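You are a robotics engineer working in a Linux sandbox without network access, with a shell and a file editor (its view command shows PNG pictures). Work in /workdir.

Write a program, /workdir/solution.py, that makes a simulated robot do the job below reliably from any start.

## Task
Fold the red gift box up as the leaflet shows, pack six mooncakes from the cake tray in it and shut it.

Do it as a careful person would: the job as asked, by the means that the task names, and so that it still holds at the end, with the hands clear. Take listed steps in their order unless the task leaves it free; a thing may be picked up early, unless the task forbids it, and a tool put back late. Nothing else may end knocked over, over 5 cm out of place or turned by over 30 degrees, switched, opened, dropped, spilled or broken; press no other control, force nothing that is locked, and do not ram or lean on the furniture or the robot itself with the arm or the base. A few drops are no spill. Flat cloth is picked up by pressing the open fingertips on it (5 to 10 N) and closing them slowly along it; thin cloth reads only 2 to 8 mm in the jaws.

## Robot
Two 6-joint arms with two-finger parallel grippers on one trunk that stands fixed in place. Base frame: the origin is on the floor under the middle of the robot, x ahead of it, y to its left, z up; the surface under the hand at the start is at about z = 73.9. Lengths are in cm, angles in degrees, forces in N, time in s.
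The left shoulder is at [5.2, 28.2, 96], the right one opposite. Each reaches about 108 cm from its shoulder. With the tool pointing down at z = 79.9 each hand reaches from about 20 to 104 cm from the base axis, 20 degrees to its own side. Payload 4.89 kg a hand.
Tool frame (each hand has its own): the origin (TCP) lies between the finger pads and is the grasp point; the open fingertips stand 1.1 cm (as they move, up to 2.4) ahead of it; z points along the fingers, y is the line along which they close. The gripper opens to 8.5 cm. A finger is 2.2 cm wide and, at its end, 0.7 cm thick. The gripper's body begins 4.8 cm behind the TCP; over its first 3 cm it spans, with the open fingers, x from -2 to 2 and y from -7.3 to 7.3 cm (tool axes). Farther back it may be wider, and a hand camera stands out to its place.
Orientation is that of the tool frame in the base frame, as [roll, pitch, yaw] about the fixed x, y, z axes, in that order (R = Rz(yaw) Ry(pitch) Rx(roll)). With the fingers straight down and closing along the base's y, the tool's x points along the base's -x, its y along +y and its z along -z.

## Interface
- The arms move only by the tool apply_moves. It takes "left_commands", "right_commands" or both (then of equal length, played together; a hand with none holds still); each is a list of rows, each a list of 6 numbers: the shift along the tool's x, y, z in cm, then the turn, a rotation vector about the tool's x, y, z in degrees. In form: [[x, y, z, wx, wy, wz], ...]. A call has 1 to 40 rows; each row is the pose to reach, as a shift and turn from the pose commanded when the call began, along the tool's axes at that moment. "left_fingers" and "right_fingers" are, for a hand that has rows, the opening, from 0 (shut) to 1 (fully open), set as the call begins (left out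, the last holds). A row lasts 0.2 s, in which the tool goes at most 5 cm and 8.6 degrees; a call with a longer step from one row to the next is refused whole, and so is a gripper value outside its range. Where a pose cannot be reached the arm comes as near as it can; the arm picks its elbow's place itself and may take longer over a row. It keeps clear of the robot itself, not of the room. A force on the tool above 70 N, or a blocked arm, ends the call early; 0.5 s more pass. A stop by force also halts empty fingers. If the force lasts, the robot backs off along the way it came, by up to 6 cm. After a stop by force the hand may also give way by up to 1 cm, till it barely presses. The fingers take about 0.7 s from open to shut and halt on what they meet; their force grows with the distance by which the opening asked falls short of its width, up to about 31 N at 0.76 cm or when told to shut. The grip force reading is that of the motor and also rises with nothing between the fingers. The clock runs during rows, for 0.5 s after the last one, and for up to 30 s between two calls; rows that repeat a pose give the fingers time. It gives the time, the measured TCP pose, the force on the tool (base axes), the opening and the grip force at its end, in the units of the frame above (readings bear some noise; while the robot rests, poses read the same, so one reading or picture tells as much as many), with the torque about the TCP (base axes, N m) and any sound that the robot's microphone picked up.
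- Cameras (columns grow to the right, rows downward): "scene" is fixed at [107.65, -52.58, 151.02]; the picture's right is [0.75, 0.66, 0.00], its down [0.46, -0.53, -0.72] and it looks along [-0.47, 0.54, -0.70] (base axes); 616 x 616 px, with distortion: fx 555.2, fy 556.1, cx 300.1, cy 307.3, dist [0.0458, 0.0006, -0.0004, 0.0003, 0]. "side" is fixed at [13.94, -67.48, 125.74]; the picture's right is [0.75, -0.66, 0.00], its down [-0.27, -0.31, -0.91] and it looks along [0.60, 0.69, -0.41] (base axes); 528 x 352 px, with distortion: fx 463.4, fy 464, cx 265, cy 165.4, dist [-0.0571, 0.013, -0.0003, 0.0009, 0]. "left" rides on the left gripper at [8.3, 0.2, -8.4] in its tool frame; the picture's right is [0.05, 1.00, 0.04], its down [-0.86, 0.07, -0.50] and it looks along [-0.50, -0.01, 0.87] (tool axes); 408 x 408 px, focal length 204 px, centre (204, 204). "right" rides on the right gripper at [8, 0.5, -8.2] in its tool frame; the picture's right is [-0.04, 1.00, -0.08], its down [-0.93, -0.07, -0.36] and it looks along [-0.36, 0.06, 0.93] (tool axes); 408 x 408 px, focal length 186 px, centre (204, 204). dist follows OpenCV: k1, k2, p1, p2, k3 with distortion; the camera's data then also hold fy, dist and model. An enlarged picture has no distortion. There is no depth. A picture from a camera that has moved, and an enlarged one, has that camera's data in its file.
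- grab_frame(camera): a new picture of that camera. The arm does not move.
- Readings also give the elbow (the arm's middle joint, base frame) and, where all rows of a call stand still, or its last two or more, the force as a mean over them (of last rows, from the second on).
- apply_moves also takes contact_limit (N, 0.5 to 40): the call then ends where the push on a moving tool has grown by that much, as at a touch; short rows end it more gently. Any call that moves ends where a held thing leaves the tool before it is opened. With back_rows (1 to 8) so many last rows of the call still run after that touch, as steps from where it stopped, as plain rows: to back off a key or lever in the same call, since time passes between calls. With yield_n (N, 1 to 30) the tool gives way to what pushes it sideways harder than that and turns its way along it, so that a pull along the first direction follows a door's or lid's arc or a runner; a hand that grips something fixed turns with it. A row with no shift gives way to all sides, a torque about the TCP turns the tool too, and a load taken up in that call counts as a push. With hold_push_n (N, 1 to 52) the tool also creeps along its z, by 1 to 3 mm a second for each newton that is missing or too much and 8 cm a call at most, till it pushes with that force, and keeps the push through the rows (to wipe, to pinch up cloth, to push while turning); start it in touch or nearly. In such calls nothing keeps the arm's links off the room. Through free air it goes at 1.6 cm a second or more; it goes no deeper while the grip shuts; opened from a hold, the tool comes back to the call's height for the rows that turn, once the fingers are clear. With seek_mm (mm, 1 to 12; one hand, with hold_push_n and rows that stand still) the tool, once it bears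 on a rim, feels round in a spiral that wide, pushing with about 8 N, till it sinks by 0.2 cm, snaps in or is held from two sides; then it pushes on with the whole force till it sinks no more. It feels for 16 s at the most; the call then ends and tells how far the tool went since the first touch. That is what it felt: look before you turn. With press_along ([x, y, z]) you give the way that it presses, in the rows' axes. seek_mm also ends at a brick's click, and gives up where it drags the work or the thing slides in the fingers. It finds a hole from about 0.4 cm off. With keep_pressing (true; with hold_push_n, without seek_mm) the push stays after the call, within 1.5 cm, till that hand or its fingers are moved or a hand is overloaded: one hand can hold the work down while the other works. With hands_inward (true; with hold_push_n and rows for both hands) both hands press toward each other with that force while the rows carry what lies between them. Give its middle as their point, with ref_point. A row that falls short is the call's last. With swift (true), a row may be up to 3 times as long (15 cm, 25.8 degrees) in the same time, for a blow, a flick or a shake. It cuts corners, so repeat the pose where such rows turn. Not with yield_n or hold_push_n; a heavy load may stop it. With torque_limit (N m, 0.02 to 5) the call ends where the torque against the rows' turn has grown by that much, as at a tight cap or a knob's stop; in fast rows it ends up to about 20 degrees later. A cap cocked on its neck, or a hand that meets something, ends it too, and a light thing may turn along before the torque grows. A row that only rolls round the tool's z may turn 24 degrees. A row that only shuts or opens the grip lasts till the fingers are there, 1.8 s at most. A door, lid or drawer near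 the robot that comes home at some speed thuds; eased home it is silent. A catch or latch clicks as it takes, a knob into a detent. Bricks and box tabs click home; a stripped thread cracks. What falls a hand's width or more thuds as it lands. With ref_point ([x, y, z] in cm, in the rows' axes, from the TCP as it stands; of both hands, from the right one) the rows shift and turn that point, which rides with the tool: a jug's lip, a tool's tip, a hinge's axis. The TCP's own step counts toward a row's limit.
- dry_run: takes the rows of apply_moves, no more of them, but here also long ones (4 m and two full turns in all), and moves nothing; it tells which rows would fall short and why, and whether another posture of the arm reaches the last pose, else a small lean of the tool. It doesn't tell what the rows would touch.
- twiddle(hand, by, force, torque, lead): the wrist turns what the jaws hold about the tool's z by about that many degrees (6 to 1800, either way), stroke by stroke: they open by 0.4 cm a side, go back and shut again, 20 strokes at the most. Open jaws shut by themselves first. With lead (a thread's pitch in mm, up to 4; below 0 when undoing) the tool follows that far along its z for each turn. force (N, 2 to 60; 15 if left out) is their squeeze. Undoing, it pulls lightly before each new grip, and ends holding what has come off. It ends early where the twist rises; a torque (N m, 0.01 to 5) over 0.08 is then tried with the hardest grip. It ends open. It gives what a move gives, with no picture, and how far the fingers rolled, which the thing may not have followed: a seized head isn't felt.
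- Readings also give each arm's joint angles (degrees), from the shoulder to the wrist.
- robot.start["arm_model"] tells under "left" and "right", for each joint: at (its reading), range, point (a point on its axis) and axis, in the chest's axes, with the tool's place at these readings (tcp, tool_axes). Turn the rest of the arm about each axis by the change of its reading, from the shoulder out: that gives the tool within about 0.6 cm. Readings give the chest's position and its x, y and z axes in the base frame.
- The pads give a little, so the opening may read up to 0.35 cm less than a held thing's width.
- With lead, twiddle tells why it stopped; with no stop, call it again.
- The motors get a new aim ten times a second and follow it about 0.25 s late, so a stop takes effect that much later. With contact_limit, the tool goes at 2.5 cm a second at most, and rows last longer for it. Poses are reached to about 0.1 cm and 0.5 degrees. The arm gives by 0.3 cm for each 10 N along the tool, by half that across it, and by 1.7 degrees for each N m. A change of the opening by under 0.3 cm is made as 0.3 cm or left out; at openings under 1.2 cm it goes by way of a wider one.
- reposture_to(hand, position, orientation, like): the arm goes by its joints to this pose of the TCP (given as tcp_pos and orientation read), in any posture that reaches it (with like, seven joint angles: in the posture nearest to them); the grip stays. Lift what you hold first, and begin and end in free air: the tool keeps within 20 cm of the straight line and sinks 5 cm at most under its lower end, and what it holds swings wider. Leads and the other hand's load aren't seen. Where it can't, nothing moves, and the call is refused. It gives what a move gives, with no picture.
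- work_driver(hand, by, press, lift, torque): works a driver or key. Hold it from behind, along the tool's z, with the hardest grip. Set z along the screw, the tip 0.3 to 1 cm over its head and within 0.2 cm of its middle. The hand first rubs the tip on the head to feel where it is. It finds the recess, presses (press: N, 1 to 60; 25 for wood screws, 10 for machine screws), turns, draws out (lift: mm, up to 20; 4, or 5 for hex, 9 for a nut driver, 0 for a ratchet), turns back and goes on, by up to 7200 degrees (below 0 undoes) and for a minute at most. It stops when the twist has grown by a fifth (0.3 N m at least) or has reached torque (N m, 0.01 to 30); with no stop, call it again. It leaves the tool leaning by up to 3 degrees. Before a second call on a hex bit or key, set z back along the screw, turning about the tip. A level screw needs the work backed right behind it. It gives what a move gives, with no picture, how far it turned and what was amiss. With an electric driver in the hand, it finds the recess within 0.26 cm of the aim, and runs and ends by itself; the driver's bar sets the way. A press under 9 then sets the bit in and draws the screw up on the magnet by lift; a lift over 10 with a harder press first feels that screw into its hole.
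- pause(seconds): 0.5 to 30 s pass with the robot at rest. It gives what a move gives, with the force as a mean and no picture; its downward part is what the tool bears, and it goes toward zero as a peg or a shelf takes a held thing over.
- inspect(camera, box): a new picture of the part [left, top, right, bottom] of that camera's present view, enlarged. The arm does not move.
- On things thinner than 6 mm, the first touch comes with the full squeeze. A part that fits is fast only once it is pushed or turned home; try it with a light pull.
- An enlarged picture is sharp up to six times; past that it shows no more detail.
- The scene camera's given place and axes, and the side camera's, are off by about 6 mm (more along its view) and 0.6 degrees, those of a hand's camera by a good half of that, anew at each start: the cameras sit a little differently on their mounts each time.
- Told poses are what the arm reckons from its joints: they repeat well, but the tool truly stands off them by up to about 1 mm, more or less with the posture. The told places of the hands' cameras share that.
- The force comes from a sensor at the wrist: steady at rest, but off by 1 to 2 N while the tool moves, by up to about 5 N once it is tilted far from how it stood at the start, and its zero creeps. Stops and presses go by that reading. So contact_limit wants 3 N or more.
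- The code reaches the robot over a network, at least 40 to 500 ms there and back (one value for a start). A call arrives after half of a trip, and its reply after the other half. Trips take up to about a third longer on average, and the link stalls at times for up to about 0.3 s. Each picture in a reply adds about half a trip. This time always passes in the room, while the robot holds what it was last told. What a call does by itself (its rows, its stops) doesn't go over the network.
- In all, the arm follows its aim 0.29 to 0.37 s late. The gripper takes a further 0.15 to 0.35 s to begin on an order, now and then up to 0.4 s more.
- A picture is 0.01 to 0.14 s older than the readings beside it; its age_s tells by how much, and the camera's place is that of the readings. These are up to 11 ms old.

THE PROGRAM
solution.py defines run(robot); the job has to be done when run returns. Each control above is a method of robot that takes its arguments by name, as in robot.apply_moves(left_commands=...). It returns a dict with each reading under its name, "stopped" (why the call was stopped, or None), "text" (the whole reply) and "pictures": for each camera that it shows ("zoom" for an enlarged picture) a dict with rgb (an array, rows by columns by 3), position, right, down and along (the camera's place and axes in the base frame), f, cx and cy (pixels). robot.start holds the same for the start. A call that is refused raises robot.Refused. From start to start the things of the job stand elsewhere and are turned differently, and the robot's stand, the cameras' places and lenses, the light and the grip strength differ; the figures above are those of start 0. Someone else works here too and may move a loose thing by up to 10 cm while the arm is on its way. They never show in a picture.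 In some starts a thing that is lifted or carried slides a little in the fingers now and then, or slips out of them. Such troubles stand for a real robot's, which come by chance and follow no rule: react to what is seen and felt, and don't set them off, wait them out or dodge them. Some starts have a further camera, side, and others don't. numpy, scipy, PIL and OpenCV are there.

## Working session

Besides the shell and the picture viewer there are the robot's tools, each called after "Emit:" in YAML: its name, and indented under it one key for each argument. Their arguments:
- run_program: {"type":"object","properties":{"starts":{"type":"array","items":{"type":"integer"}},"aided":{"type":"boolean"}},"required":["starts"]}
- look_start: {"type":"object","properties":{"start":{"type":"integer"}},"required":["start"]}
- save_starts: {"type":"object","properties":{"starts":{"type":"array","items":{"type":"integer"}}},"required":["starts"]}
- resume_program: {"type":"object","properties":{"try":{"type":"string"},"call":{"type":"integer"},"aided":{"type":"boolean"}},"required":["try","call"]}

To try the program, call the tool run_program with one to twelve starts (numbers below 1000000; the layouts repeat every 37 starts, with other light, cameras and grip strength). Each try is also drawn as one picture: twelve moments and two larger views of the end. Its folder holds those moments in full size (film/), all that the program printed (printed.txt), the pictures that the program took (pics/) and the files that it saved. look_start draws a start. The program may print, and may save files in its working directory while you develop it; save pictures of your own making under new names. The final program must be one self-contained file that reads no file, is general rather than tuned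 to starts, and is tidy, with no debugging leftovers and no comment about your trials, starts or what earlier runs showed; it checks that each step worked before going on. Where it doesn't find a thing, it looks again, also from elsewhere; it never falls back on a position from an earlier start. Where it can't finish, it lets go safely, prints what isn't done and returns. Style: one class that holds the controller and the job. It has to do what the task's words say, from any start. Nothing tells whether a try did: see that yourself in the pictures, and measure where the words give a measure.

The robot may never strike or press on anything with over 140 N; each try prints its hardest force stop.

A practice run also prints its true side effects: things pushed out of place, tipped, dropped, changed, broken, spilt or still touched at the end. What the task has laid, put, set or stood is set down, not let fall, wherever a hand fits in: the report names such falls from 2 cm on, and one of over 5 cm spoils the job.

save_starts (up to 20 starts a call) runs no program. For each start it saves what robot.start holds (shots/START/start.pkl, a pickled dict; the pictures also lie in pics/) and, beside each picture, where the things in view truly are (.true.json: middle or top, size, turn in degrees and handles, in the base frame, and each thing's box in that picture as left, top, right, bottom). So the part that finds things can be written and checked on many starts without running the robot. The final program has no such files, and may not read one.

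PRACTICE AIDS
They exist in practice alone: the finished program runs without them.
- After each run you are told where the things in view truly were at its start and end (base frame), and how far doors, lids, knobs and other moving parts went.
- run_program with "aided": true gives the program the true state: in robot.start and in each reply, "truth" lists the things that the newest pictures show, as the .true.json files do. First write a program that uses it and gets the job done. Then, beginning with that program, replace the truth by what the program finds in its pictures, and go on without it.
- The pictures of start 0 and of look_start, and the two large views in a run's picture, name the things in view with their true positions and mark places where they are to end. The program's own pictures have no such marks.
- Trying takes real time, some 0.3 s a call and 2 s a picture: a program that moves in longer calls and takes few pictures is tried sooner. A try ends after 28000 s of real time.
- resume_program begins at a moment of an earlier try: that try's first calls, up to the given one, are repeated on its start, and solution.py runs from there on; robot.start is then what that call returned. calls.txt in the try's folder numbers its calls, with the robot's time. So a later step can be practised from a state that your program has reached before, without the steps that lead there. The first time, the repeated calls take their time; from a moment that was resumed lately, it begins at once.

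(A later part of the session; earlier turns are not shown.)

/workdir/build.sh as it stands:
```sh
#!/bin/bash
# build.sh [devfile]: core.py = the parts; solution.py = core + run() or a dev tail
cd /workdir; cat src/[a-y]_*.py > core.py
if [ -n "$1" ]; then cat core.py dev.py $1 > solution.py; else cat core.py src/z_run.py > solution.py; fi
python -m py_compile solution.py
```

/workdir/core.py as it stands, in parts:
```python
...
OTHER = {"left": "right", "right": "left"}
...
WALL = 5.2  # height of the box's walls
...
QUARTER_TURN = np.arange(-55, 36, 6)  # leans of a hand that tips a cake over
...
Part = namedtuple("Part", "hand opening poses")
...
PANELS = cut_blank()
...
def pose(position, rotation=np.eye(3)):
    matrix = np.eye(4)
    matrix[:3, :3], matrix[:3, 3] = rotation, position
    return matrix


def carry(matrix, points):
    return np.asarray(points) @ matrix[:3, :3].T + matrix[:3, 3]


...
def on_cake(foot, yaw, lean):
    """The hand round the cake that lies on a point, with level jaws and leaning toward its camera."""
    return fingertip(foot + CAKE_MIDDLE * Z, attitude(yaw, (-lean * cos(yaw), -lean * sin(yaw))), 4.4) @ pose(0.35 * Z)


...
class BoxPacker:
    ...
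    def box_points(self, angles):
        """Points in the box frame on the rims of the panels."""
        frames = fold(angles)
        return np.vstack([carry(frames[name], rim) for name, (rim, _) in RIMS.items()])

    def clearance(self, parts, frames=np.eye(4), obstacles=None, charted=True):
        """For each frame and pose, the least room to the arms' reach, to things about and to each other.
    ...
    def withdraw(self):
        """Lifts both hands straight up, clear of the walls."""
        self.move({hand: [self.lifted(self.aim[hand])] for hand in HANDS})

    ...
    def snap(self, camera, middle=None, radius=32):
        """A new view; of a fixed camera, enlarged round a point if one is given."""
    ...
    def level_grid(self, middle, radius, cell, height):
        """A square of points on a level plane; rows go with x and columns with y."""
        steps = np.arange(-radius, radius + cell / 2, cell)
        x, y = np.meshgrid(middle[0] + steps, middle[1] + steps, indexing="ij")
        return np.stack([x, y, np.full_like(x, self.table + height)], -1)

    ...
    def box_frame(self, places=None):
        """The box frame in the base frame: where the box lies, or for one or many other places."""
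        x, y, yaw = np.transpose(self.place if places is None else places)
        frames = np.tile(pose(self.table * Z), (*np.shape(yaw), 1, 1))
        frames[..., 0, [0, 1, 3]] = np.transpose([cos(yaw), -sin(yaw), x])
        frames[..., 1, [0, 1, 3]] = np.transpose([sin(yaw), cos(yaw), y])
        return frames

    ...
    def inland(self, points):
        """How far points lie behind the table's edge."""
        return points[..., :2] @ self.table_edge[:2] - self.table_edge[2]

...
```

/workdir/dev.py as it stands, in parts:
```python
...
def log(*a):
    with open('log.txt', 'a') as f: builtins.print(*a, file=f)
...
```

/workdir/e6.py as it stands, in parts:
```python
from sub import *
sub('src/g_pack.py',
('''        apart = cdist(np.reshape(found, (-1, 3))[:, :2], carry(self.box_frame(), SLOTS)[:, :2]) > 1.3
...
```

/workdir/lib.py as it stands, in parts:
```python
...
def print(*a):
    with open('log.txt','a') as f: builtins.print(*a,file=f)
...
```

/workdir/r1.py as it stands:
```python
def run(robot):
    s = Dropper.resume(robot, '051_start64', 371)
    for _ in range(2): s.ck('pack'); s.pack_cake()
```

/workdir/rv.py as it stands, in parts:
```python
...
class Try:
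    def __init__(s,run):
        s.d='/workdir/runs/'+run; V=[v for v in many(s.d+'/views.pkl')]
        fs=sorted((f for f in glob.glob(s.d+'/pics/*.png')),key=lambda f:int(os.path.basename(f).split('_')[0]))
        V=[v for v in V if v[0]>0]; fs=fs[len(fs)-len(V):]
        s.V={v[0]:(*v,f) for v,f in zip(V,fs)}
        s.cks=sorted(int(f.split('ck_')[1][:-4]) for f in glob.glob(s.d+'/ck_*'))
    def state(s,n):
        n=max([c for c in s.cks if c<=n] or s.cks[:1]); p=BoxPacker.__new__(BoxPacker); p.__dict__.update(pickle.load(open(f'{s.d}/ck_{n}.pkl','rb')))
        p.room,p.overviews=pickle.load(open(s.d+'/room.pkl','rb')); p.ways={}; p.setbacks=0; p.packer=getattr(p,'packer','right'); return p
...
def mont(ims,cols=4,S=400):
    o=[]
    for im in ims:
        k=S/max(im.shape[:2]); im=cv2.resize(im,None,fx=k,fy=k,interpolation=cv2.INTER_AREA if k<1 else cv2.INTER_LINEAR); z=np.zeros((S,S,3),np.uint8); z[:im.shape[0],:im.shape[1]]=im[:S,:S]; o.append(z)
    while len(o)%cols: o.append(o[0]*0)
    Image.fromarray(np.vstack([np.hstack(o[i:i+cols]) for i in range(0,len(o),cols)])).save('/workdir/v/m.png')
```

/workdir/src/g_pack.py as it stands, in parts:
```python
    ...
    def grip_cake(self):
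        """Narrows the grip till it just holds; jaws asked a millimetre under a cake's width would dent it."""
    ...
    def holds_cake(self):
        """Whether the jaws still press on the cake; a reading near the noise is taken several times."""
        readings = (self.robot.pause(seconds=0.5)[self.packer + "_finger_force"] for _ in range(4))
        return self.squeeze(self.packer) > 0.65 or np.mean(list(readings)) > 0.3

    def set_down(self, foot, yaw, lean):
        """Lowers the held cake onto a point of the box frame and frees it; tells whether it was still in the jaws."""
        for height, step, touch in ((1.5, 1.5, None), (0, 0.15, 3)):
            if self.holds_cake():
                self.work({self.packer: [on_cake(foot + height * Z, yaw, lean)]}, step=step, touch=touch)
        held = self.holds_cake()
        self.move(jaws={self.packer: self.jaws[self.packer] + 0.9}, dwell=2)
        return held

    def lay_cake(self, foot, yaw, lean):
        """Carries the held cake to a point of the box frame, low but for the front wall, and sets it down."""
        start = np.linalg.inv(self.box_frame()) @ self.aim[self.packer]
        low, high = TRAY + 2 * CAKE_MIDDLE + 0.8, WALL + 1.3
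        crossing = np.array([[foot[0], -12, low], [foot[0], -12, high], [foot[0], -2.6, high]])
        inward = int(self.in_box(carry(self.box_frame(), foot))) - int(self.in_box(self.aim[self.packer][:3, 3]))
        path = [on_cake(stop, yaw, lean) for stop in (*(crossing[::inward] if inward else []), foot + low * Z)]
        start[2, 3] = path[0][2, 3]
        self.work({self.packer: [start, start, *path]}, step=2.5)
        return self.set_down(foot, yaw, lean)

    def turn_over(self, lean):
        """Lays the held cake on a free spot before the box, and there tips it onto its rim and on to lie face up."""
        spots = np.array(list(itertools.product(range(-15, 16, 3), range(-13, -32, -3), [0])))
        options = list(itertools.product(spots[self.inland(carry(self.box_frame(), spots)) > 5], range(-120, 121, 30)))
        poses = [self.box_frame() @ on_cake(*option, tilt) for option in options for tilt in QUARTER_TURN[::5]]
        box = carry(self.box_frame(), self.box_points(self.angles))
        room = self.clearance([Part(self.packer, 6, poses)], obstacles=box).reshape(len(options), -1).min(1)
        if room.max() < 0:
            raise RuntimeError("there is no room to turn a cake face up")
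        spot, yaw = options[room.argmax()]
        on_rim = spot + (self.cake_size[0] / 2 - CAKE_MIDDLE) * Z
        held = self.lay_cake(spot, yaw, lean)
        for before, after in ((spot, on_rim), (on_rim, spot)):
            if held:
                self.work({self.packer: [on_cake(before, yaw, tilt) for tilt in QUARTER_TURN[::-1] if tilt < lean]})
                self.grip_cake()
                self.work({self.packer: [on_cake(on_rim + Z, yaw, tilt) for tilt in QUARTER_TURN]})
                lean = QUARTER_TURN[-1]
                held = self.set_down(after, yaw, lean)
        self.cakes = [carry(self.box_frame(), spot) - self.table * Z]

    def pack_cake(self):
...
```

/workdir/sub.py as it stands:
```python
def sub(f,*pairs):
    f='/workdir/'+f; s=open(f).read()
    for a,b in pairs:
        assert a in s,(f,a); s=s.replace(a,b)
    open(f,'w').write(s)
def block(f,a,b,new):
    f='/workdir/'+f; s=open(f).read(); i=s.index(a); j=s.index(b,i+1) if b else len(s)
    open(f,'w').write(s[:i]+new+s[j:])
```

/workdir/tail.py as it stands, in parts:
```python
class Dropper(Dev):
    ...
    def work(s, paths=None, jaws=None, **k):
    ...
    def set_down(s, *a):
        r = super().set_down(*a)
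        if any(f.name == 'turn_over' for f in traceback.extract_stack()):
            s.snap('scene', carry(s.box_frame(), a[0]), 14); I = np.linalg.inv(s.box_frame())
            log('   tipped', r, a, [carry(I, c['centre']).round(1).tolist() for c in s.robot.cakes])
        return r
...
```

View /workdir/runs/065_start64/film.png

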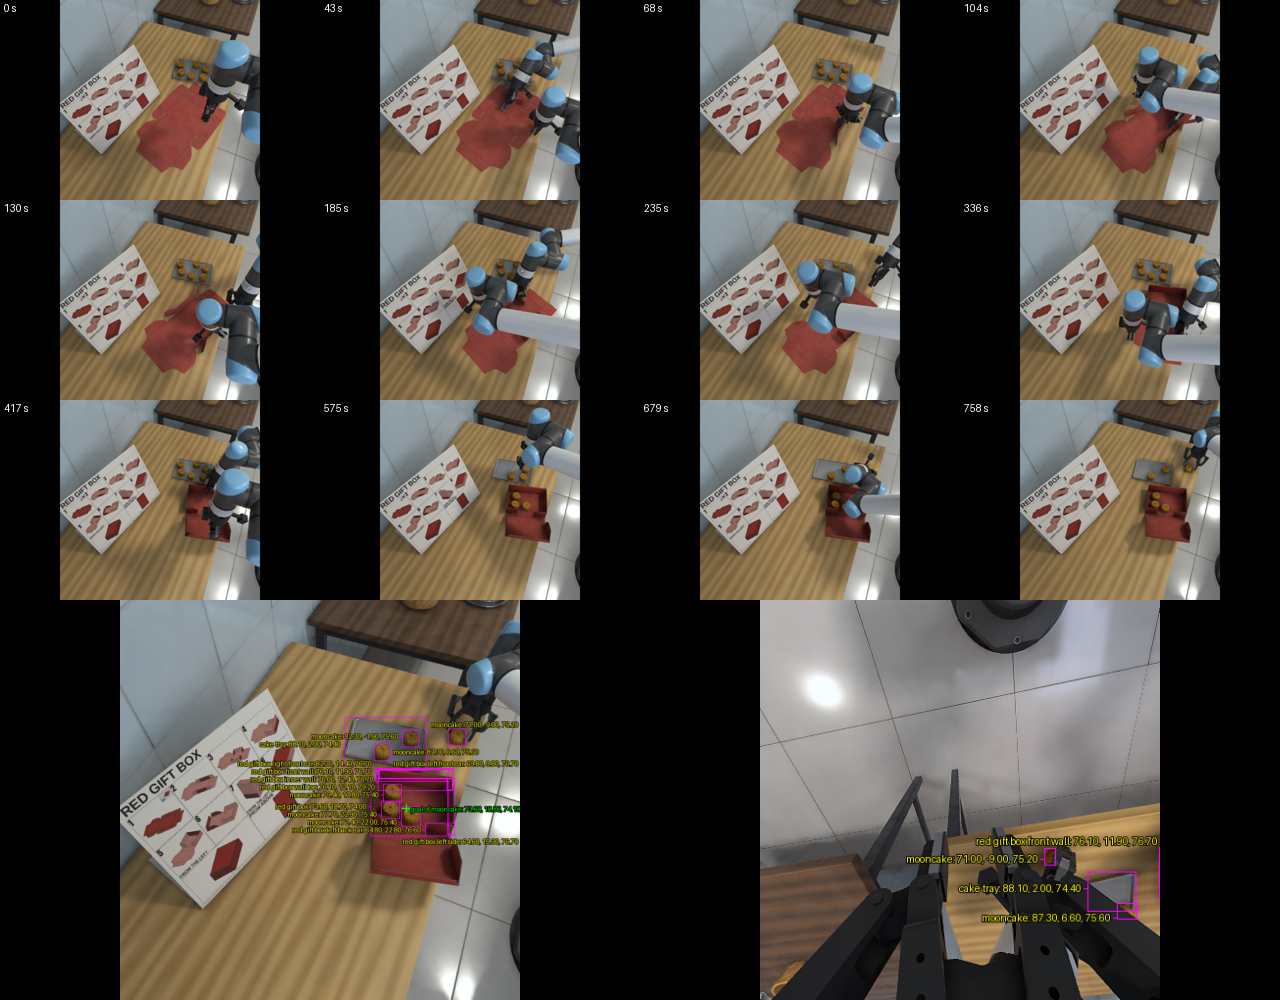

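```bash
cd /workdir && python - <<'E'
from sub import *
sub('src/g_pack.py',('''        poses = [self.box_frame() @ on_cake(*option, tilt) for option in options for tilt in QUARTER_TURN[::5]]
        box = carry(self.box_frame(), self.box_points(self.angles))
        room = self.clearance([Part(self.packer, 6, poses)], obstacles=box).reshape(len(options), -1).min(1)
        if room.max() < 0:
            raise RuntimeError("there is no room to turn a cake face up")
        spot, yaw = options[room.argmax()]
''','''        sweeps = [[self.box_frame() @ on_cake(*option, tilt) for tilt in QUARTER_TURN[::5]] for option in options]
        idle = Part(OTHER[self.packer], 8.5, [self.aim[OTHER[self.packer]]])
        box = carry(self.box_frame(), self.box_points(self.angles))
        rooms = [self.clearance([Part(self.packer, 6, sweep), idle], obstacles=box).min() for sweep in sweeps]
        if max(rooms) < 0:
            raise RuntimeError("there is no room to turn a cake face up")
        spot, yaw = options[np.argmax(rooms)]
'''),('''                held = self.set_down(after, yaw, lean)
''','''                held = self.set_down(after, yaw, lean)
        self.withdraw()
'''))
E
./build.sh tail.py
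```

```text
(no output)
```

Emit:
resume_program:
  try: "051_start64"
  call: 371
  aided: true

```text
start 64: the program ran to its end; ended at 728 s after 66 calls; force stops 0; side effects: none; picture: runs/066_start64/film.png
truly, at the start (base frame, cm): red gift box middle [78.5, 28.4, 74.0], turned -10.0 degrees; mooncake middle [87.3, 6.6, 75.6], turned 112.0 degrees; red gift box inside top [78.5, 28.5, 74.1], turned -10.0 degrees; mooncake middle [93.2, 6.8, 75.6], turned 86.0 degrees; mooncake middle [88.1, -2.6, 75.6], turned -84.0 degrees; mooncake middle [96.4, 2.0, 75.6], turned -61.0 degrees; mooncake middle [82.3, -1.9, 75.6], turned 69.0 degrees; mooncake middle [81.1, 4.3, 75.6], turned 61.0 degrees; red gift box left back ear middle [68.3, 40.2, 74.0], turned to 0.0 degrees (shut 90.0, open 0.0); red gift box left side middle [66.5, 30.6, 74.0], turned to 0.0 degrees (shut 90.0, open 0.0); red gift box back wall middle [80.2, 38.1, 74.0], turned to -0.0 degrees (shut 90.0, open 0.0); red gift box left lid wing middle [70.9, 49.7, 74.0], turned to 0.0 degrees (shut 90.0, open 0.0); red gift box lid middle [82.0, 47.3, 74.0], turned to 0.0 degrees (shut 90.0, open 0.0); red gift box left front ear middle [64.7, 20.9, 74.0], turned to -0.0 degrees (shut 90.0, open 0.0); red gift box front wall middle [76.7, 18.7, 74.0], turned to -0.0 degrees (shut 90.0, open 0.0); red gift box wall top middle [76.2, 15.9, 74.0], turned to -0.0 degrees (shut 90.0, open 0.0)
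truly, at the end (base frame, cm): red gift box middle [73.6, 18.7, 74.0], turned 20.0 degrees; mooncake middle [77.7, 22.9, 75.4], turned 20.0 degrees; red gift box inside top [73.6, 18.8, 74.1], turned 20.0 degrees; mooncake middle [79.4, 17.8, 75.4], turned 91.0 degrees; mooncake middle [72.4, 22.0, 75.4], turned -40.0 degrees; mooncake middle [70.9, -0.6, 75.2], turned -41.0 degrees; mooncake middle [82.3, -1.9, 75.6], turned 69.0 degrees; mooncake middle [87.3, 6.6, 75.6], turned 112.0 degrees; red gift box left front ear middle [69.8, 9.8, 76.7], turned to 89.6 degrees (shut 90.0, open 0.0); red gift box wall top middle [76.1, 12.1, 79.2], turned to 91.4 degrees (shut 90.0, open 0.0); red gift box front wall middle [76.1, 11.9, 76.7], turned to 89.5 degrees (shut 90.0, open 0.0); red gift box inner wall middle [76.0, 12.4, 76.7], turned to 87.8 degrees (shut 90.0, open 0.0); red gift box left side middle [64.6, 15.3, 76.7], turned to 89.5 degrees (shut 90.0, open 0.0); red gift box right front ear middle [82.3, 14.4, 76.7], turned to 89.6 degrees (shut 90.0, open 0.0); cake tray middle [88.1, 2.0, 74.4], turned -75.0 degrees; red gift box left back ear middle [64.8, 22.8, 76.6], turned to 91.7 degrees (shut 90.0, open 0.0)
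truly, parts that move: red gift box left back ear turns from 90 (shut) to 0 (open) degrees: 0 at the start, 0 to 91.7 on the way, 91.7 at the end; red gift box left side turns from 90 (shut) to 0 (open) degrees: 0 at the start, 0 to 89.5 on the way, 89.5 at the end; red gift box back wall turns from 90 (shut) to 0 (open) degrees: -0 at the start, -0 to -0 on the way, -0 at the end; red gift box left lid wing turns from 90 (shut) to 0 (open) degrees: 0 at the start, 0 to 0 on the way, 0 at the end; red gift box lid turns from 90 (shut) to 0 (open) degrees: 0 at the start, 0 to 0 on the way, 0 at the end; red gift box left front ear turns from 90 (shut) to 0 (open) degrees: -0 at the start, -0 to 89.6 on the way, 89.6 at the end; red gift box front wall turns from 90 (shut) to 0 (open) degrees: -0 at the start, -0 to 89.5 on the way, 89.5 at the end; red gift box wall top turns from 90 (shut) to 0 (open) degrees: -0 at the start, -0 to 91.4 on the way, 91.4 at the end
```

```bash
cd /workdir && cut -c1-200 runs/066_start64/log.txt; cat > t43.py <<'E'
from rv import *
d='/workdir/runs/'+sys.argv[1]
fs=sorted(glob.glob(d+'/pics/*.png'),key=lambda f:int(os.path.basename(f).split('_')[0]))
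fs=eval('fs['+sys.argv[2]+']'); ims=[]
for f in fs:
    im=cv2.resize(np.array(Image.open(f).convert('RGB')),(260,260),interpolation=cv2.INTER_AREA); cv2.putText(im,os.path.basename(f)[:-4],(3,14),0,.5,(255,255,255),1); ims.append(im)
mont(ims,5,260)
E
python t43.py 066_start64 -10:
```

```text
== pack call 371 t 622.9
   spot 373 3
   cakes [[0.02, -0.05]] [4.12 2.15] [4.4, 4.4, 2.5]
   spot 375 3
   cakes [[0.07, -0.07]] [4.12 2.15] [4.4, 4.4, 2.5]
   pattern 0.007
   grip left 4.19 2.3 [ -9 -16   0] -120 lean 0
== lay call 393 t 659.9
   tipped True (array([ -9, -16,   0]), -120, 0) [[5.4, 2.7, 1.4], [5.2, -2.7, 1.4], [0.1, 3.7, 1.4], [-8.9, -15.9, 1.2], [1.1, -22.2, 1.6], [8.7, -15.9, 1.6]]
   STOP 419 stopped in row 7 (left hand): the held thing left the tool; the commanded pose is now the measured one
   tipped False (array([ -9.  , -16.  ,   0.76]), -120, np.int64(35)) [[5.4, 2.7, 1.4], [5.2, -2.7, 1.4], [0.1, 3.7, 1.4], [-9.1, -17.0, 1.2], [1.1, -22.2, 1.6], [8.7, -15.9, 1.6]]
== pack call 435 t 724.5
   spot 437 1
   SLIP? cake gone 437
```

View /workdir/v/m.png

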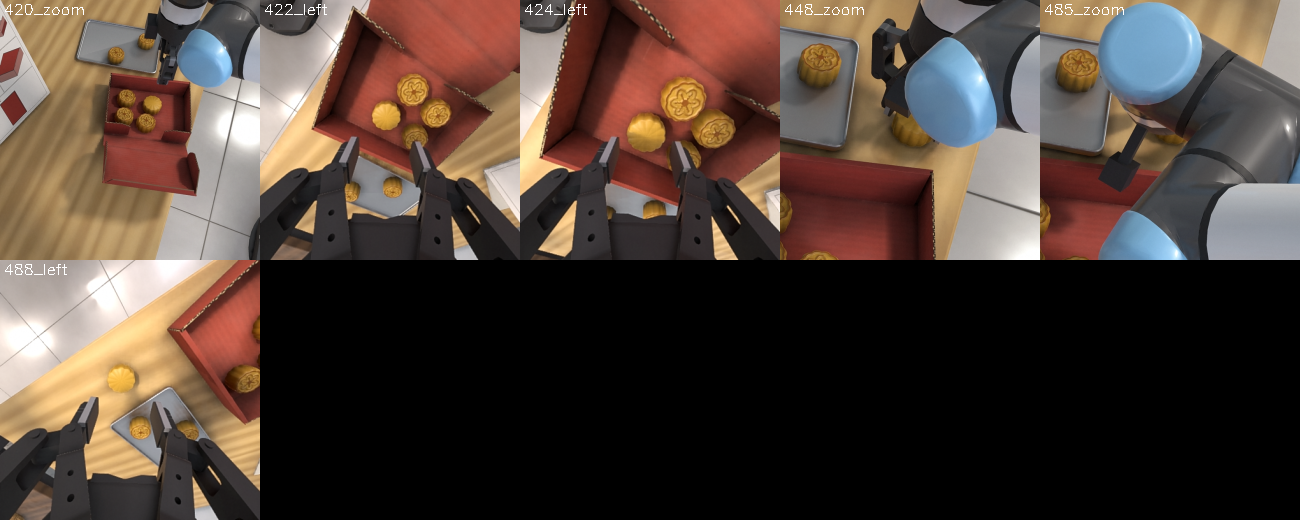

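```bash
cd /workdir && tail -32 runs/066_start64/moves.txt | cut -c1-68; sed -n 415,425p runs/066_start64/calls.txt
```

```text
 m 390 grip_cake l[-1.2 -1.8 0.8] F[ 0. 0. -0.] w4.68/0.1 r[-33.8 -3
 m 391 grip_cake l[-1.2 -1.8 0.8] F[ 0. 0. -0.] w4.25/1.1 r[-33.8 -3
 m 392 grip_cake l[-1.2 -1.8 0.8] F[ 0. 0. -0.] w4.61/0.1 r[-33.8 -3
 m 393 grip_cake l[-1.2 -1.8 0.9] F[ 0. 0. -0.] w4.19/2.3 r[-33.8 -3
 m 394 lay_cake l[ -9.1 -16. 4.5] F[ 1. 1. -1.] w4.19/2.0 r[-33.8 -3
 m 395 set_down l[ -9.1 -16.1 2.3] F[ 1. 0. -0.] w4.19/2.3 r[-33.8 -
 m 396 set_down l[ -9.1 -16.1 0.8] F[ 1. 0. -1.] w4.19/2.3 r[-33.8 -
 m 397 set_down l[ -9.1 -16.1 0.8] F[ 1. 0. -1.] w5.08/0.0 r[-33.8 -
 m 399 turn_over l[ -8.8 -15.7 1.1] F[-1. 1. -1.] w5.08/0.1 r[-33.8 
 m 400 grip_cake l[ -8.8 -15.7 1.1] F[-1. 1. -1.] w4.39/0.1 r[-33.8 
 m 401 grip_cake l[ -8.8 -15.7 1.1] F[-1. 1. -1.] w4.81/0.0 r[-33.8 
 m 402 grip_cake l[ -8.8 -15.7 1.1] F[-1. 1. -1.] w4.39/0.0 r[-33.8 
 m 403 grip_cake l[ -8.8 -15.7 1.1] F[-1. 1. -1.] w4.81/0.0 r[-33.8 
 m 404 grip_cake l[ -8.8 -15.7 1.1] F[-1. 1. -1.] w4.28/0.1 r[-33.8 
 m 405 grip_cake l[ -8.8 -15.7 1.1] F[-1. 1. -1.] w4.68/0.0 r[-33.8 
 m 406 grip_cake l[ -8.8 -15.7 1.1] F[-1. 1. -1.] w4.28/0.2 r[-33.8 
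 m 407 grip_cake l[ -8.8 -15.7 1.1] F[-1. 1. -1.] w4.68/0.0 r[-33.8 
 m 408 grip_cake l[ -8.8 -15.7 1.1] F[-1. 1. -1.] w4.28/0.0 r[-33.8 
 m 409 grip_cake l[ -8.8 -15.7 1.1] F[-1. 1. -1.] w4.68/0.1 r[-33.8 
 m 410 grip_cake l[ -8.8 -15.7 1.1] F[-1. 1. -1.] w4.28/0.0 r[-33.8 
 m 411 grip_cake l[ -8.8 -15.7 1.1] F[-1. 1. -1.] w4.68/0.0 r[-33.8 
 m 412 grip_cake l[ -8.8 -15.7 1.1] F[-1. 1. -1.] w4.25/1.4 r[-33.8 
 m 413 grip_cake l[ -8.8 -15.7 1.1] F[-1. 1. -1.] w4.64/0.0 r[-33.8 
 m 414 grip_cake l[ -8.8 -15.7 1.1] F[-1. 1. -1.] w4.28/0.8 r[-33.8 
 m 415 grip_cake l[ -8.8 -15.7 1.1] F[-1. 1. -1.] w4.55/0.1 r[-33.8 
 m 416 grip_cake l[ -8.8 -15.7 1.1] F[-1. 1. -1.] w4.25/0.6 r[-33.8 
 m 417 grip_cake l[ -8.8 -15.7 1.1] F[-1. 1. -1.] w4.52/0.0 r[-33.8 
 m 418 grip_cake l[ -8.8 -15.7 1.1] F[-1. 1. -1.] w4.25/1.8 r[-33.8 
 m 420 turn_over l[ -9.1 -16.3 2.6] F[ 1. 1. -1.] w4.12/0.0 r[-33.8 
 m 433 set_down l[ -9.2 -16.3 2.6] F[ 2. 1. -1.] w5.04/0.1 r[-33.8 -
 m 435 withdraw l[ -9.1 -16.3 9. ] F[ 1. 1. -1.] w5.04/0.1 r[-33.8 -
 m 436 travel l[ -9. -16. 9.6] F[ 1. 1. -1.] w5.33/0.1 r[-33.8 -33.9
415 698.9 s apply_moves
416 700.7 s apply_moves
417 701.8 s apply_moves
418 703.6 s apply_moves
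419 705.4 s apply_moves
420 708.4 s apply_moves
421 709.4 s pause
422 710.5 s pause
423 711.6 s pause
424 712.7 s pause
425 713.8 s pause
```

```bash
cd /workdir && python - <<'E'
from sub import *
sub('src/g_pack.py',('''        for height, step, touch in ((1.5, 1.5, None), (0, 0.15, 3)):
            if self.holds_cake():
                self.work({self.packer: [on_cake(foot + height * Z, yaw, lean)]}, step=step, touch=touch)
        held = self.holds_cake()
''','''        held = self.holds_cake()
        for height, step, touch in ((1.5, 1.5, None), (0, 0.15, 3)):
            if held:
                self.work({self.packer: [pose(height * Z) @ tcp]}, step=step, touch=touch)
                held = self.holds_cake()
'''),
('''    def set_down(self, foot, yaw, lean):
        """Lowers the held cake onto a point of the box frame and frees it; tells whether it was still in the jaws."""''',
'''    def set_down(self, tcp):
        """Eases the hand down to a pose in the box frame and frees the cake; tells whether that was still in the jaws."""'''),
('return self.set_down(foot, yaw, lean)','return self.set_down(on_cake(foot, yaw, lean))'),
('''        for before, after in ((spot, on_rim), (on_rim, spot)):
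            if held:
                self.work({self.packer: [on_cake(before, yaw, tilt) for tilt in QUARTER_TURN[::-1] if tilt < lean]})
                self.grip_cake()
                self.work({self.packer: [on_cake(on_rim + Z, yaw, tilt) for tilt in QUARTER_TURN]})
                lean = QUARTER_TURN[-1]
                held = self.set_down(after, yaw, lean)
''','''        for before, after, aside in ((spot, on_rim, 0.35), (on_rim, spot, -0.35)):
            if held:
                deeper = pose([aside, 0, 0.4])  # the pads cover the cake's middle, and their corners clear the table
                self.work({self.packer: [on_cake(before, yaw, tilt) @ deeper for tilt in QUARTER_TURN[::-1] if tilt < lean]})
                self.grip_cake()
                self.work({self.packer: [on_cake(on_rim + Z / 2, yaw, tilt) @ deeper for tilt in QUARTER_TURN]}, step=1)
                lean = QUARTER_TURN[-1]
                held = self.set_down(on_cake(after, yaw, lean) @ deeper)
'''))
sub('drop.py',("carry(s.box_frame(), a[0]), 14)","carry(s.box_frame(), a[0][:3, 3]), 14); s.snap(s.packer)"),("r, a, [carry","r, [carry"))
E
cat drop.py r1.py > tail.py; ./build.sh tail.py
```

```text
(no output)
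```

Emit:
resume_program:
  try: "051_start64"
  call: 371
  aided: true

```text
start 64: the program ran to its end; ended at 802 s after 111 calls; force stops 0; side effects: none; picture: runs/067_start64/film.png
truly, at the start (base frame, cm): red gift box middle [78.5, 28.4, 74.0], turned -10.0 degrees; mooncake middle [87.3, 6.6, 75.6], turned 112.0 degrees; red gift box inside top [78.5, 28.5, 74.1], turned -10.0 degrees; mooncake middle [93.2, 6.8, 75.6], turned 86.0 degrees; mooncake middle [88.1, -2.6, 75.6], turned -84.0 degrees; mooncake middle [96.4, 2.0, 75.6], turned -61.0 degrees; mooncake middle [82.3, -1.9, 75.6], turned 69.0 degrees; mooncake middle [81.1, 4.3, 75.6], turned 61.0 degrees; red gift box left back ear middle [68.3, 40.2, 74.0], turned to 0.0 degrees (shut 90.0, open 0.0); red gift box left side middle [66.5, 30.6, 74.0], turned to 0.0 degrees (shut 90.0, open 0.0); red gift box back wall middle [80.2, 38.1, 74.0], turned to -0.0 degrees (shut 90.0, open 0.0); red gift box left lid wing middle [70.9, 49.7, 74.0], turned to 0.0 degrees (shut 90.0, open 0.0); red gift box lid middle [82.0, 47.3, 74.0], turned to 0.0 degrees (shut 90.0, open 0.0); red gift box left front ear middle [64.7, 20.9, 74.0], turned to -0.0 degrees (shut 90.0, open 0.0); red gift box front wall middle [76.7, 18.7, 74.0], turned to -0.0 degrees (shut 90.0, open 0.0); red gift box wall top middle [76.2, 15.9, 74.0], turned to -0.0 degrees (shut 90.0, open 0.0)
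truly, at the end (base frame, cm): red gift box middle [73.6, 18.7, 74.0], turned 20.0 degrees; mooncake middle [77.7, 22.9, 75.4], turned 20.0 degrees; red gift box inside top [73.6, 18.8, 74.1], turned 20.0 degrees; mooncake middle [79.4, 17.8, 75.4], turned 91.0 degrees; mooncake middle [72.4, 22.0, 75.4], turned -40.0 degrees; mooncake middle [74.5, 16.0, 75.4], turned 40.0 degrees; mooncake middle [82.3, -1.9, 75.6], turned 69.0 degrees; mooncake middle [87.3, 6.6, 75.6], turned 112.0 degrees; red gift box wall top middle [76.1, 12.1, 79.2], turned to 91.4 degrees (shut 90.0, open 0.0); red gift box inner wall middle [76.0, 12.4, 76.7], turned to 87.8 degrees (shut 90.0, open 0.0); red gift box front wall middle [76.1, 11.9, 76.7], turned to 89.5 degrees (shut 90.0, open 0.0); red gift box left front ear middle [69.8, 9.8, 76.7], turned to 89.6 degrees (shut 90.0, open 0.0); red gift box right front ear middle [82.3, 14.4, 76.7], turned to 89.6 degrees (shut 90.0, open 0.0); red gift box left side middle [64.6, 15.3, 76.7], turned to 89.5 degrees (shut 90.0, open 0.0); red gift box right side middle [82.7, 22.0, 76.7], turned to 89.5 degrees (shut 90.0, open 0.0); red gift box left back ear middle [64.8, 22.8, 76.6], turned to 91.7 degrees (shut 90.0, open 0.0)
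truly, parts that move: red gift box left back ear turns from 90 (shut) to 0 (open) degrees: 0 at the start, 0 to 91.7 on the way, 91.7 at the end; red gift box left side turns from 90 (shut) to 0 (open) degrees: 0 at the start, 0 to 89.5 on the way, 89.5 at the end; red gift box back wall turns from 90 (shut) to 0 (open) degrees: -0 at the start, -0 to -0 on the way, -0 at the end; red gift box left lid wing turns from 90 (shut) to 0 (open) degrees: 0 at the start, 0 to 0 on the way, 0 at the end; red gift box lid turns from 90 (shut) to 0 (open) degrees: 0 at the start, 0 to 0 on the way, 0 at the end; red gift box left front ear turns from 90 (shut) to 0 (open) degrees: -0 at the start, -0 to 89.6 on the way, 89.6 at the end; red gift box front wall turns from 90 (shut) to 0 (open) degrees: -0 at the start, -0 to 89.5 on the way, 89.5 at the end; red gift box wall top turns from 90 (shut) to 0 (open) degrees: -0 at the start, -0 to 91.4 on the way, 91.4 at the end
```

```bash
cd /workdir && cut -c1-200 runs/067_start64/log.txt; python t43.py 067_start64 -10:; grep -v grip_cake runs/067_start64/moves.txt | cut -c1-68
```

```text
== pack call 371 t 622.9
   spot 373 3
   cakes [[0.01, -0.05]] [4.12 2.15] [4.4, 4.4, 2.5]
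   spot 375 3
   cakes [[0.07, -0.07]] [4.12 2.15] [4.4, 4.4, 2.5]
   pattern 0.008
   grip left 4.25 2.3 [ -9 -16   0] -120 lean 0
== lay call 393 t 659.9
   tipped True [[5.4, 2.7, 1.4], [5.2, -2.7, 1.4], [0.1, 3.7, 1.4], [-8.9, -15.9, 1.2], [1.1, -22.2, 1.6], [8.7, -15.9, 1.6]]
   tipped True [[5.4, 2.7, 1.4], [5.2, -2.7, 1.4], [0.1, 3.7, 1.4], [-9.0, -16.2, 2.0], [1.1, -22.2, 1.6], [8.7, -15.9, 1.6]]
   tipped True [[5.4, 2.7, 1.4], [5.2, -2.7, 1.4], [0.1, 3.7, 1.4], [-9.0, -16.0, 1.2], [1.1, -22.2, 1.6], [8.7, -15.9, 1.6]]
== pack call 456 t 761.1
   spot 458 1
   cakes [[-0.06, -0.04]] [4.12 2.15] [4.4, 4.4, 2.5]
   spot 460 1
   cakes [[0.0, -0.09]] [4.12 2.15] [4.4, 4.4, 2.5]
   pattern 0.073
   grip left 4.28 1.6 [ 0.   -2.6   0.15] -45.0 lean 0
== lay call 474 t 790.6
   look 482 [73.47 18.46 19.95] err [-0.13 -0.24 -0.05] 79/86 0/0 216/246 bw=29 f=51
 m 372 travel l[-1.2 -1.7 9.6] F[ 0. 1. -0.] w5.2/0.0 r[-33.8 -33.9 
 m 374 pick_cake l[-1.2 -1.7 3.8] F[0. 1. 0.] w5.2/0.0 r[-33.8 -33.9
 m 376 pick_cake l[-1.1 -1.7 0.8] F[ 0. 0. -0.] w5.2/0.1 r[-33.8 -33
 m 394 lay_cake l[ -9. -16. 4.5] F[ 1. 1. -1.] w4.19/1.9 r[-33.8 -33
 m 395 set_down l[ -9. -16. 2.2] F[ 1. 1. -0.] w4.19/2.2 r[-33.8 -33
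 m 396 set_down l[ -9. -16. 0.7] F[ 1. 0. -1.] w4.19/2.2 r[-33.8 -33
 m 397 set_down l[ -9. -16. 0.7] F[ 1. 1. -0.] w5.08/0.0 r[-33.8 -33
 m 400 turn_over l[ -8.5 -15.1 1. ] F[-1. 0. -1.] w5.08/0.1 r[-33.8 
 m 418 turn_over l[ -9.1 -16.3 1.5] F[ 2. 1. -1.] w4.25/0.7 r[-33.8 
 m 419 set_down l[ -9.1 -16.3 2.5] F[ 2. 1. -2.] w4.25/1.4 r[-33.8 -
 m 420 set_down l[ -9.1 -16.3 1. ] F[ 2. 1. -0.] w4.19/0.3 r[-33.8 -
 m 425 set_down l[ -9.1 -16.3 1. ] F[ 2. 1. -0.] w5.08/0.0 r[-33.8 -
 m 428 turn_over l[ -8.7 -15.5 1.3] F[-1. 1. -1.] w5.08/0.1 r[-33.8 
 m 450 turn_over l[ -9.3 -16.7 2. ] F[ 1. 1. -1.] w4.16/1.7 r[-33.8 
 m 451 set_down l[ -9.4 -16.7 2.2] F[ 2. 1. -1.] w4.16/2.4 r[-33.8 -
 m 452 set_down l[ -9.4 -16.8 0.7] F[ 2. 1. -1.] w4.16/1.5 r[-33.8 -
 m 453 set_down l[ -9.4 -16.8 0.7] F[ 2. 1. -1.] w5.04/0.1 r[-33.8 -
 m 456 withdraw l[ -9.4 -16.8 9.1] F[ 2. 1. -1.] w5.04/0.0 r[-33.8 -
 m 457 travel l[ -9. -16. 9.6] F[ 1. 1. -1.] w5.33/0.1 r[-33.8 -33.9
 m 459 pick_cake l[ -9.1 -16. 3.7] F[ 0. 0. -0.] w5.33/0.0 r[-33.8 -
 m 461 pick_cake l[ -9. -16.1 0.8] F[ 1. 1. -0.] w5.33/0.1 r[-33.8 -
 m 475 lay_cake l[-0. -2.6 4.5] F[1. 0. 0.] w4.28/1.4 r[-33.8 -33.9 
 m 476 set_down l[-0.1 -2.6 2.3] F[ 0. 0. -0.] w4.28/1.7 r[-33.8 -33
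 m 477 set_down l[-0. -2.6 0.8] F[1. 0. 2.] w4.28/1.7 r[-33.8 -33.9 
 m 478 set_down l[-0. -2.6 0.8] F[1. 0. 1.] w5.17/0.1 r[-33.8 -33.9 
 m 479 withdraw l[-0. -2.6 8.6] F[ 0. 0. -1.] w5.17/0.0 r[-33.8 -33.
```

View /workdir/v/m.png

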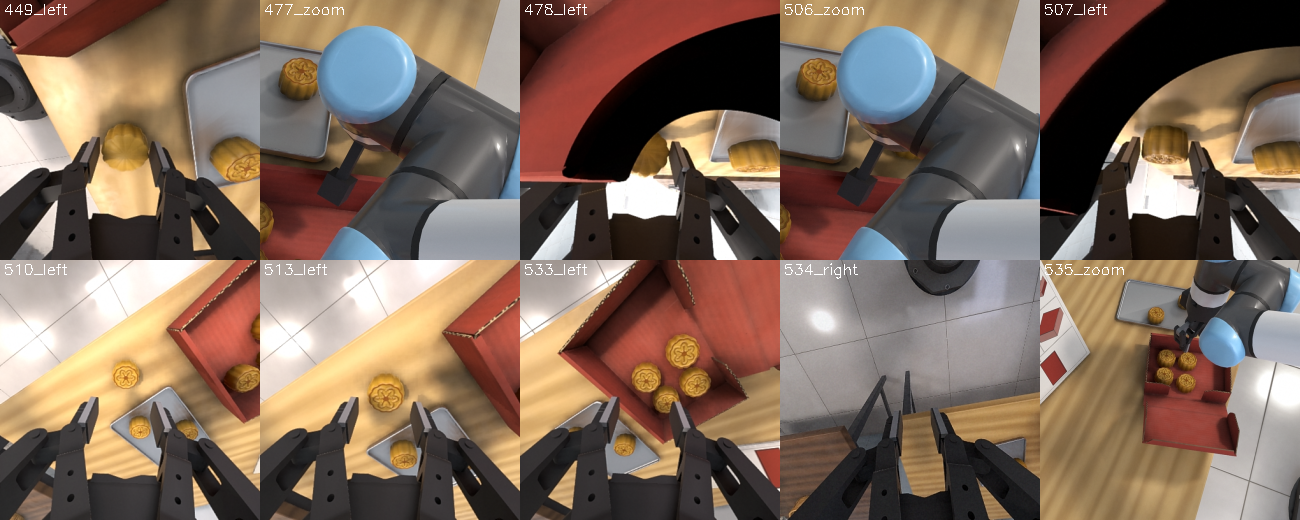

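```bash
cd /workdir && python - <<'E'
from sub import *
sub('src/g_pack.py',('''    def turn_over(self, lean):
        """Lays the held cake on a free spot before the box, and there tips it onto its rim and on to lie face up."""
''','''    def turning_spot(self):
        """The point before the box and the yaw, in the box frame, that leave most room to tip a cake over."""
'''),
('''        box = carry(self.box_frame(), self.box_points(self.angles))
        rooms =''','''        box = carry(self.box_frame(), self.box_points(dict.fromkeys(PANELS, 90) | {"floor": 0}))
        box = np.vstack([box, *self.level_grid(self.place, 6, 2, WALL)])
        rooms ='''),
('''        spot, yaw = options[np.argmax(rooms)]
''','''        return options[np.argmax(rooms)]

    def turn_over(self, lean):
        """Lays the held cake on the table, and there tips it onto its rim and on to lie face up."""
        spot, yaw = self.turning_spot()
'''))
E
./build.sh; cat > t44.py <<'E'
from rv import *
import time
from multiprocessing import Pool
def f(d):
    run=d[5:]; log=open(d+'/log.txt').read(); ns=re.findall(r'spot (\d+) \d+\n(?:   cakes.*\n)?   grip',log)
    if len(ns)<3: return ''
    T=Try(run); p=T.state(int(ns[2])); R=[]
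    c=p.clearance
    def cl(*a,**k): r=c(*a,**k); R.append(r.min()); return r
    p.clearance=cl; t=time.process_time()
    try: o=p.turning_spot()
    except RuntimeError: o=None
    return f'{run} {p.packer} {o} {max(R):.1f} n>1: {sum(np.array(R)>1)} {time.process_time()-t:.0f}s tray {carry(np.linalg.inv(p.box_frame()),[*p.tray,0])[:2].round()}\n'
print(''.join(Pool(4).map(f,sorted(glob.glob('runs/05[01]_*')))))
E
OMP_NUM_THREADS=1 python t44.py
```

```text
050_start20 right (array([-12, -16,   0]), 0) 1.6 n>1: 2 1s tray [ -3. -35.]
050_start21 right None -1.0 n>1: 0 1s tray [  4. -29.]
050_start22 right None -0.5 n>1: 0 1s tray [  3. -32.]
050_start23 right None -1.1 n>1: 0 1s tray [  2. -27.]
050_start25 right None -0.2 n>1: 0 1s tray [  7. -30.]
050_start26 right (array([ -9, -25,   0]), -120) 3.8 n>1: 18 1s tray [  8. -31.]
050_start27 right None -0.4 n>1: 0 1s tray [ 12. -16.]
050_start28 right (array([ -6, -31,   0]), 90) 4.5 n>1: 27 1s tray [ 12. -33.]
050_start30 right (array([ -9, -25,   0]), 60) 2.0 n>1: 5 1s tray [ 11. -31.]
050_start31 right (array([ -9, -25,   0]), 60) 1.2 n>1: 2 1s tray [  6. -39.]
051_start39 right None -1.1 n>1: 0 1s tray [  5. -26.]
051_start42 right None -0.1 n>1: 0 1s tray [ 10. -22.]
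051_start45 left (array([  9, -19,   0]), 60) 1.0 n>1: 0 1s tray [ -8. -23.]
051_start58 right None -0.3 n>1: 0 1s tray [-10. -32.]
051_start59 right (array([ -6, -16,   0]), -30) 1.0 n>1: 1 1s tray [  4. -37.]
051_start61 left None -1.2 n>1: 0 1s tray [ -1. -27.]
051_start63 right (array([-12, -31,   0]), -120) 3.0 n>1: 12 1s tray [  6. -33.]
051_start64 left (array([-12, -22,   0]), 60) 0.1 n>1: 0 1s tray [  8. -20.]
051_start66 left (array([-12, -25,   0]), -120) 0.7 n>1: 0 1s tray [  4. -26.]
051_start68 right (array([ -9, -19,   0]), -30) 2.7 n>1: 8 1s tray [  6. -38.]
```

```bash
cd /workdir && python - <<'E'
from sub import *
block('src/g_pack.py','    def turning_spot','    def turn_over','''    def turning_spot(self):
        """A point before the box and a yaw, in the box frame, that leave room to tip a cake over."""
        box, idle = self.box_frame(), Part(OTHER[self.packer], 8.5, [self.aim[OTHER[self.packer]]])
        solid = np.vstack([carry(box, self.box_points(self.angles)), *self.level_grid(self.place, 6, 2, WALL)]) + 2 * Z
        spots = np.array(list(itertools.product(range(-21, 19, 3), range(-13, -56, -3), [0])))
        options, rooms = list(itertools.product(spots[self.inland(carry(box, spots)) > 4], range(-120, 121, 20))), []
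        for spot, yaw in options:
            way = [on_cake(point + WALL * Z, yaw, 0) for point in np.linspace([spot[0], -12, 0], spot, 4) + 3 * Z]
            sweep = [on_cake(spot + Z, yaw, tilt) for tilt in QUARTER_TURN[::5]]
            rooms.append(self.clearance([Part(self.packer, 6, box @ np.array(way + sweep)), idle], obstacles=solid).min())
        if max(rooms) < 0:
            raise RuntimeError("there is no room to turn a cake face up")
        return options[np.argmax(np.minimum(rooms, 2) - [np.linalg.norm(spot) / 100 for spot, _ in options])]

''')
E
./build.sh; OMP_NUM_THREADS=1 python t44.py
```

```text
050_start20 right (array([-18, -31,   0]), -100) 2.2 n>1: 30 5s tray [ -3. -35.]
050_start21 right (array([ -9, -34,   0]), -100) 0.2 n>1: 0 4s tray [  4. -29.]
050_start22 right (array([ -9, -22,   0]), -120) 0.7 n>1: 0 4s tray [  3. -32.]
050_start23 right (array([-12, -22,   0]), 60) 0.2 n>1: 0 4s tray [  2. -27.]
050_start25 right (array([ -9, -22,   0]), 40) 1.7 n>1: 2 4s tray [  7. -30.]
050_start26 right (array([-12, -19,   0]), -60) 3.8 n>1: 88 4s tray [  8. -31.]
050_start27 right (array([ -9, -31,   0]), 60) 0.8 n>1: 0 4s tray [ 12. -16.]
050_start28 right (array([ -6, -22,   0]), 40) 4.8 n>1: 119 4s tray [ 12. -33.]
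050_start30 right (array([ -9, -25,   0]), -120) 3.9 n>1: 57 4s tray [ 11. -31.]
050_start31 right (array([ -9, -25,   0]), 60) 1.9 n>1: 5 4s tray [  6. -39.]
051_start39 right (array([ -6, -19,   0]), 120) 0.0 n>1: 0 3s tray [  5. -26.]
051_start42 right (array([ -6, -31,   0]), 120) 1.8 n>1: 10 3s tray [ 10. -22.]
051_start45 left (array([ 15, -13,   0]), 60) 1.2 n>1: 1 5s tray [ -8. -23.]
051_start58 right (array([-15, -13,   0]), 120) 0.2 n>1: 0 5s tray [-10. -32.]
051_start59 right (array([ -3, -16,   0]), -40) 0.6 n>1: 0 4s tray [  4. -37.]
051_start61 left None -0.5 n>1: 0 4s tray [ -1. -27.]
051_start63 right (array([ -9, -22,   0]), 40) 4.5 n>1: 65 4s tray [  6. -33.]
051_start64 left (array([-12, -19,   0]), 40) 0.3 n>1: 0 4s tray [  8. -20.]
051_start66 left (array([-15, -25,   0]), -120) 2.9 n>1: 4 5s tray [  4. -26.]
051_start68 right (array([ -9, -19,   0]), -20) 2.5 n>1: 18 4s tray [  6. -38.]
```

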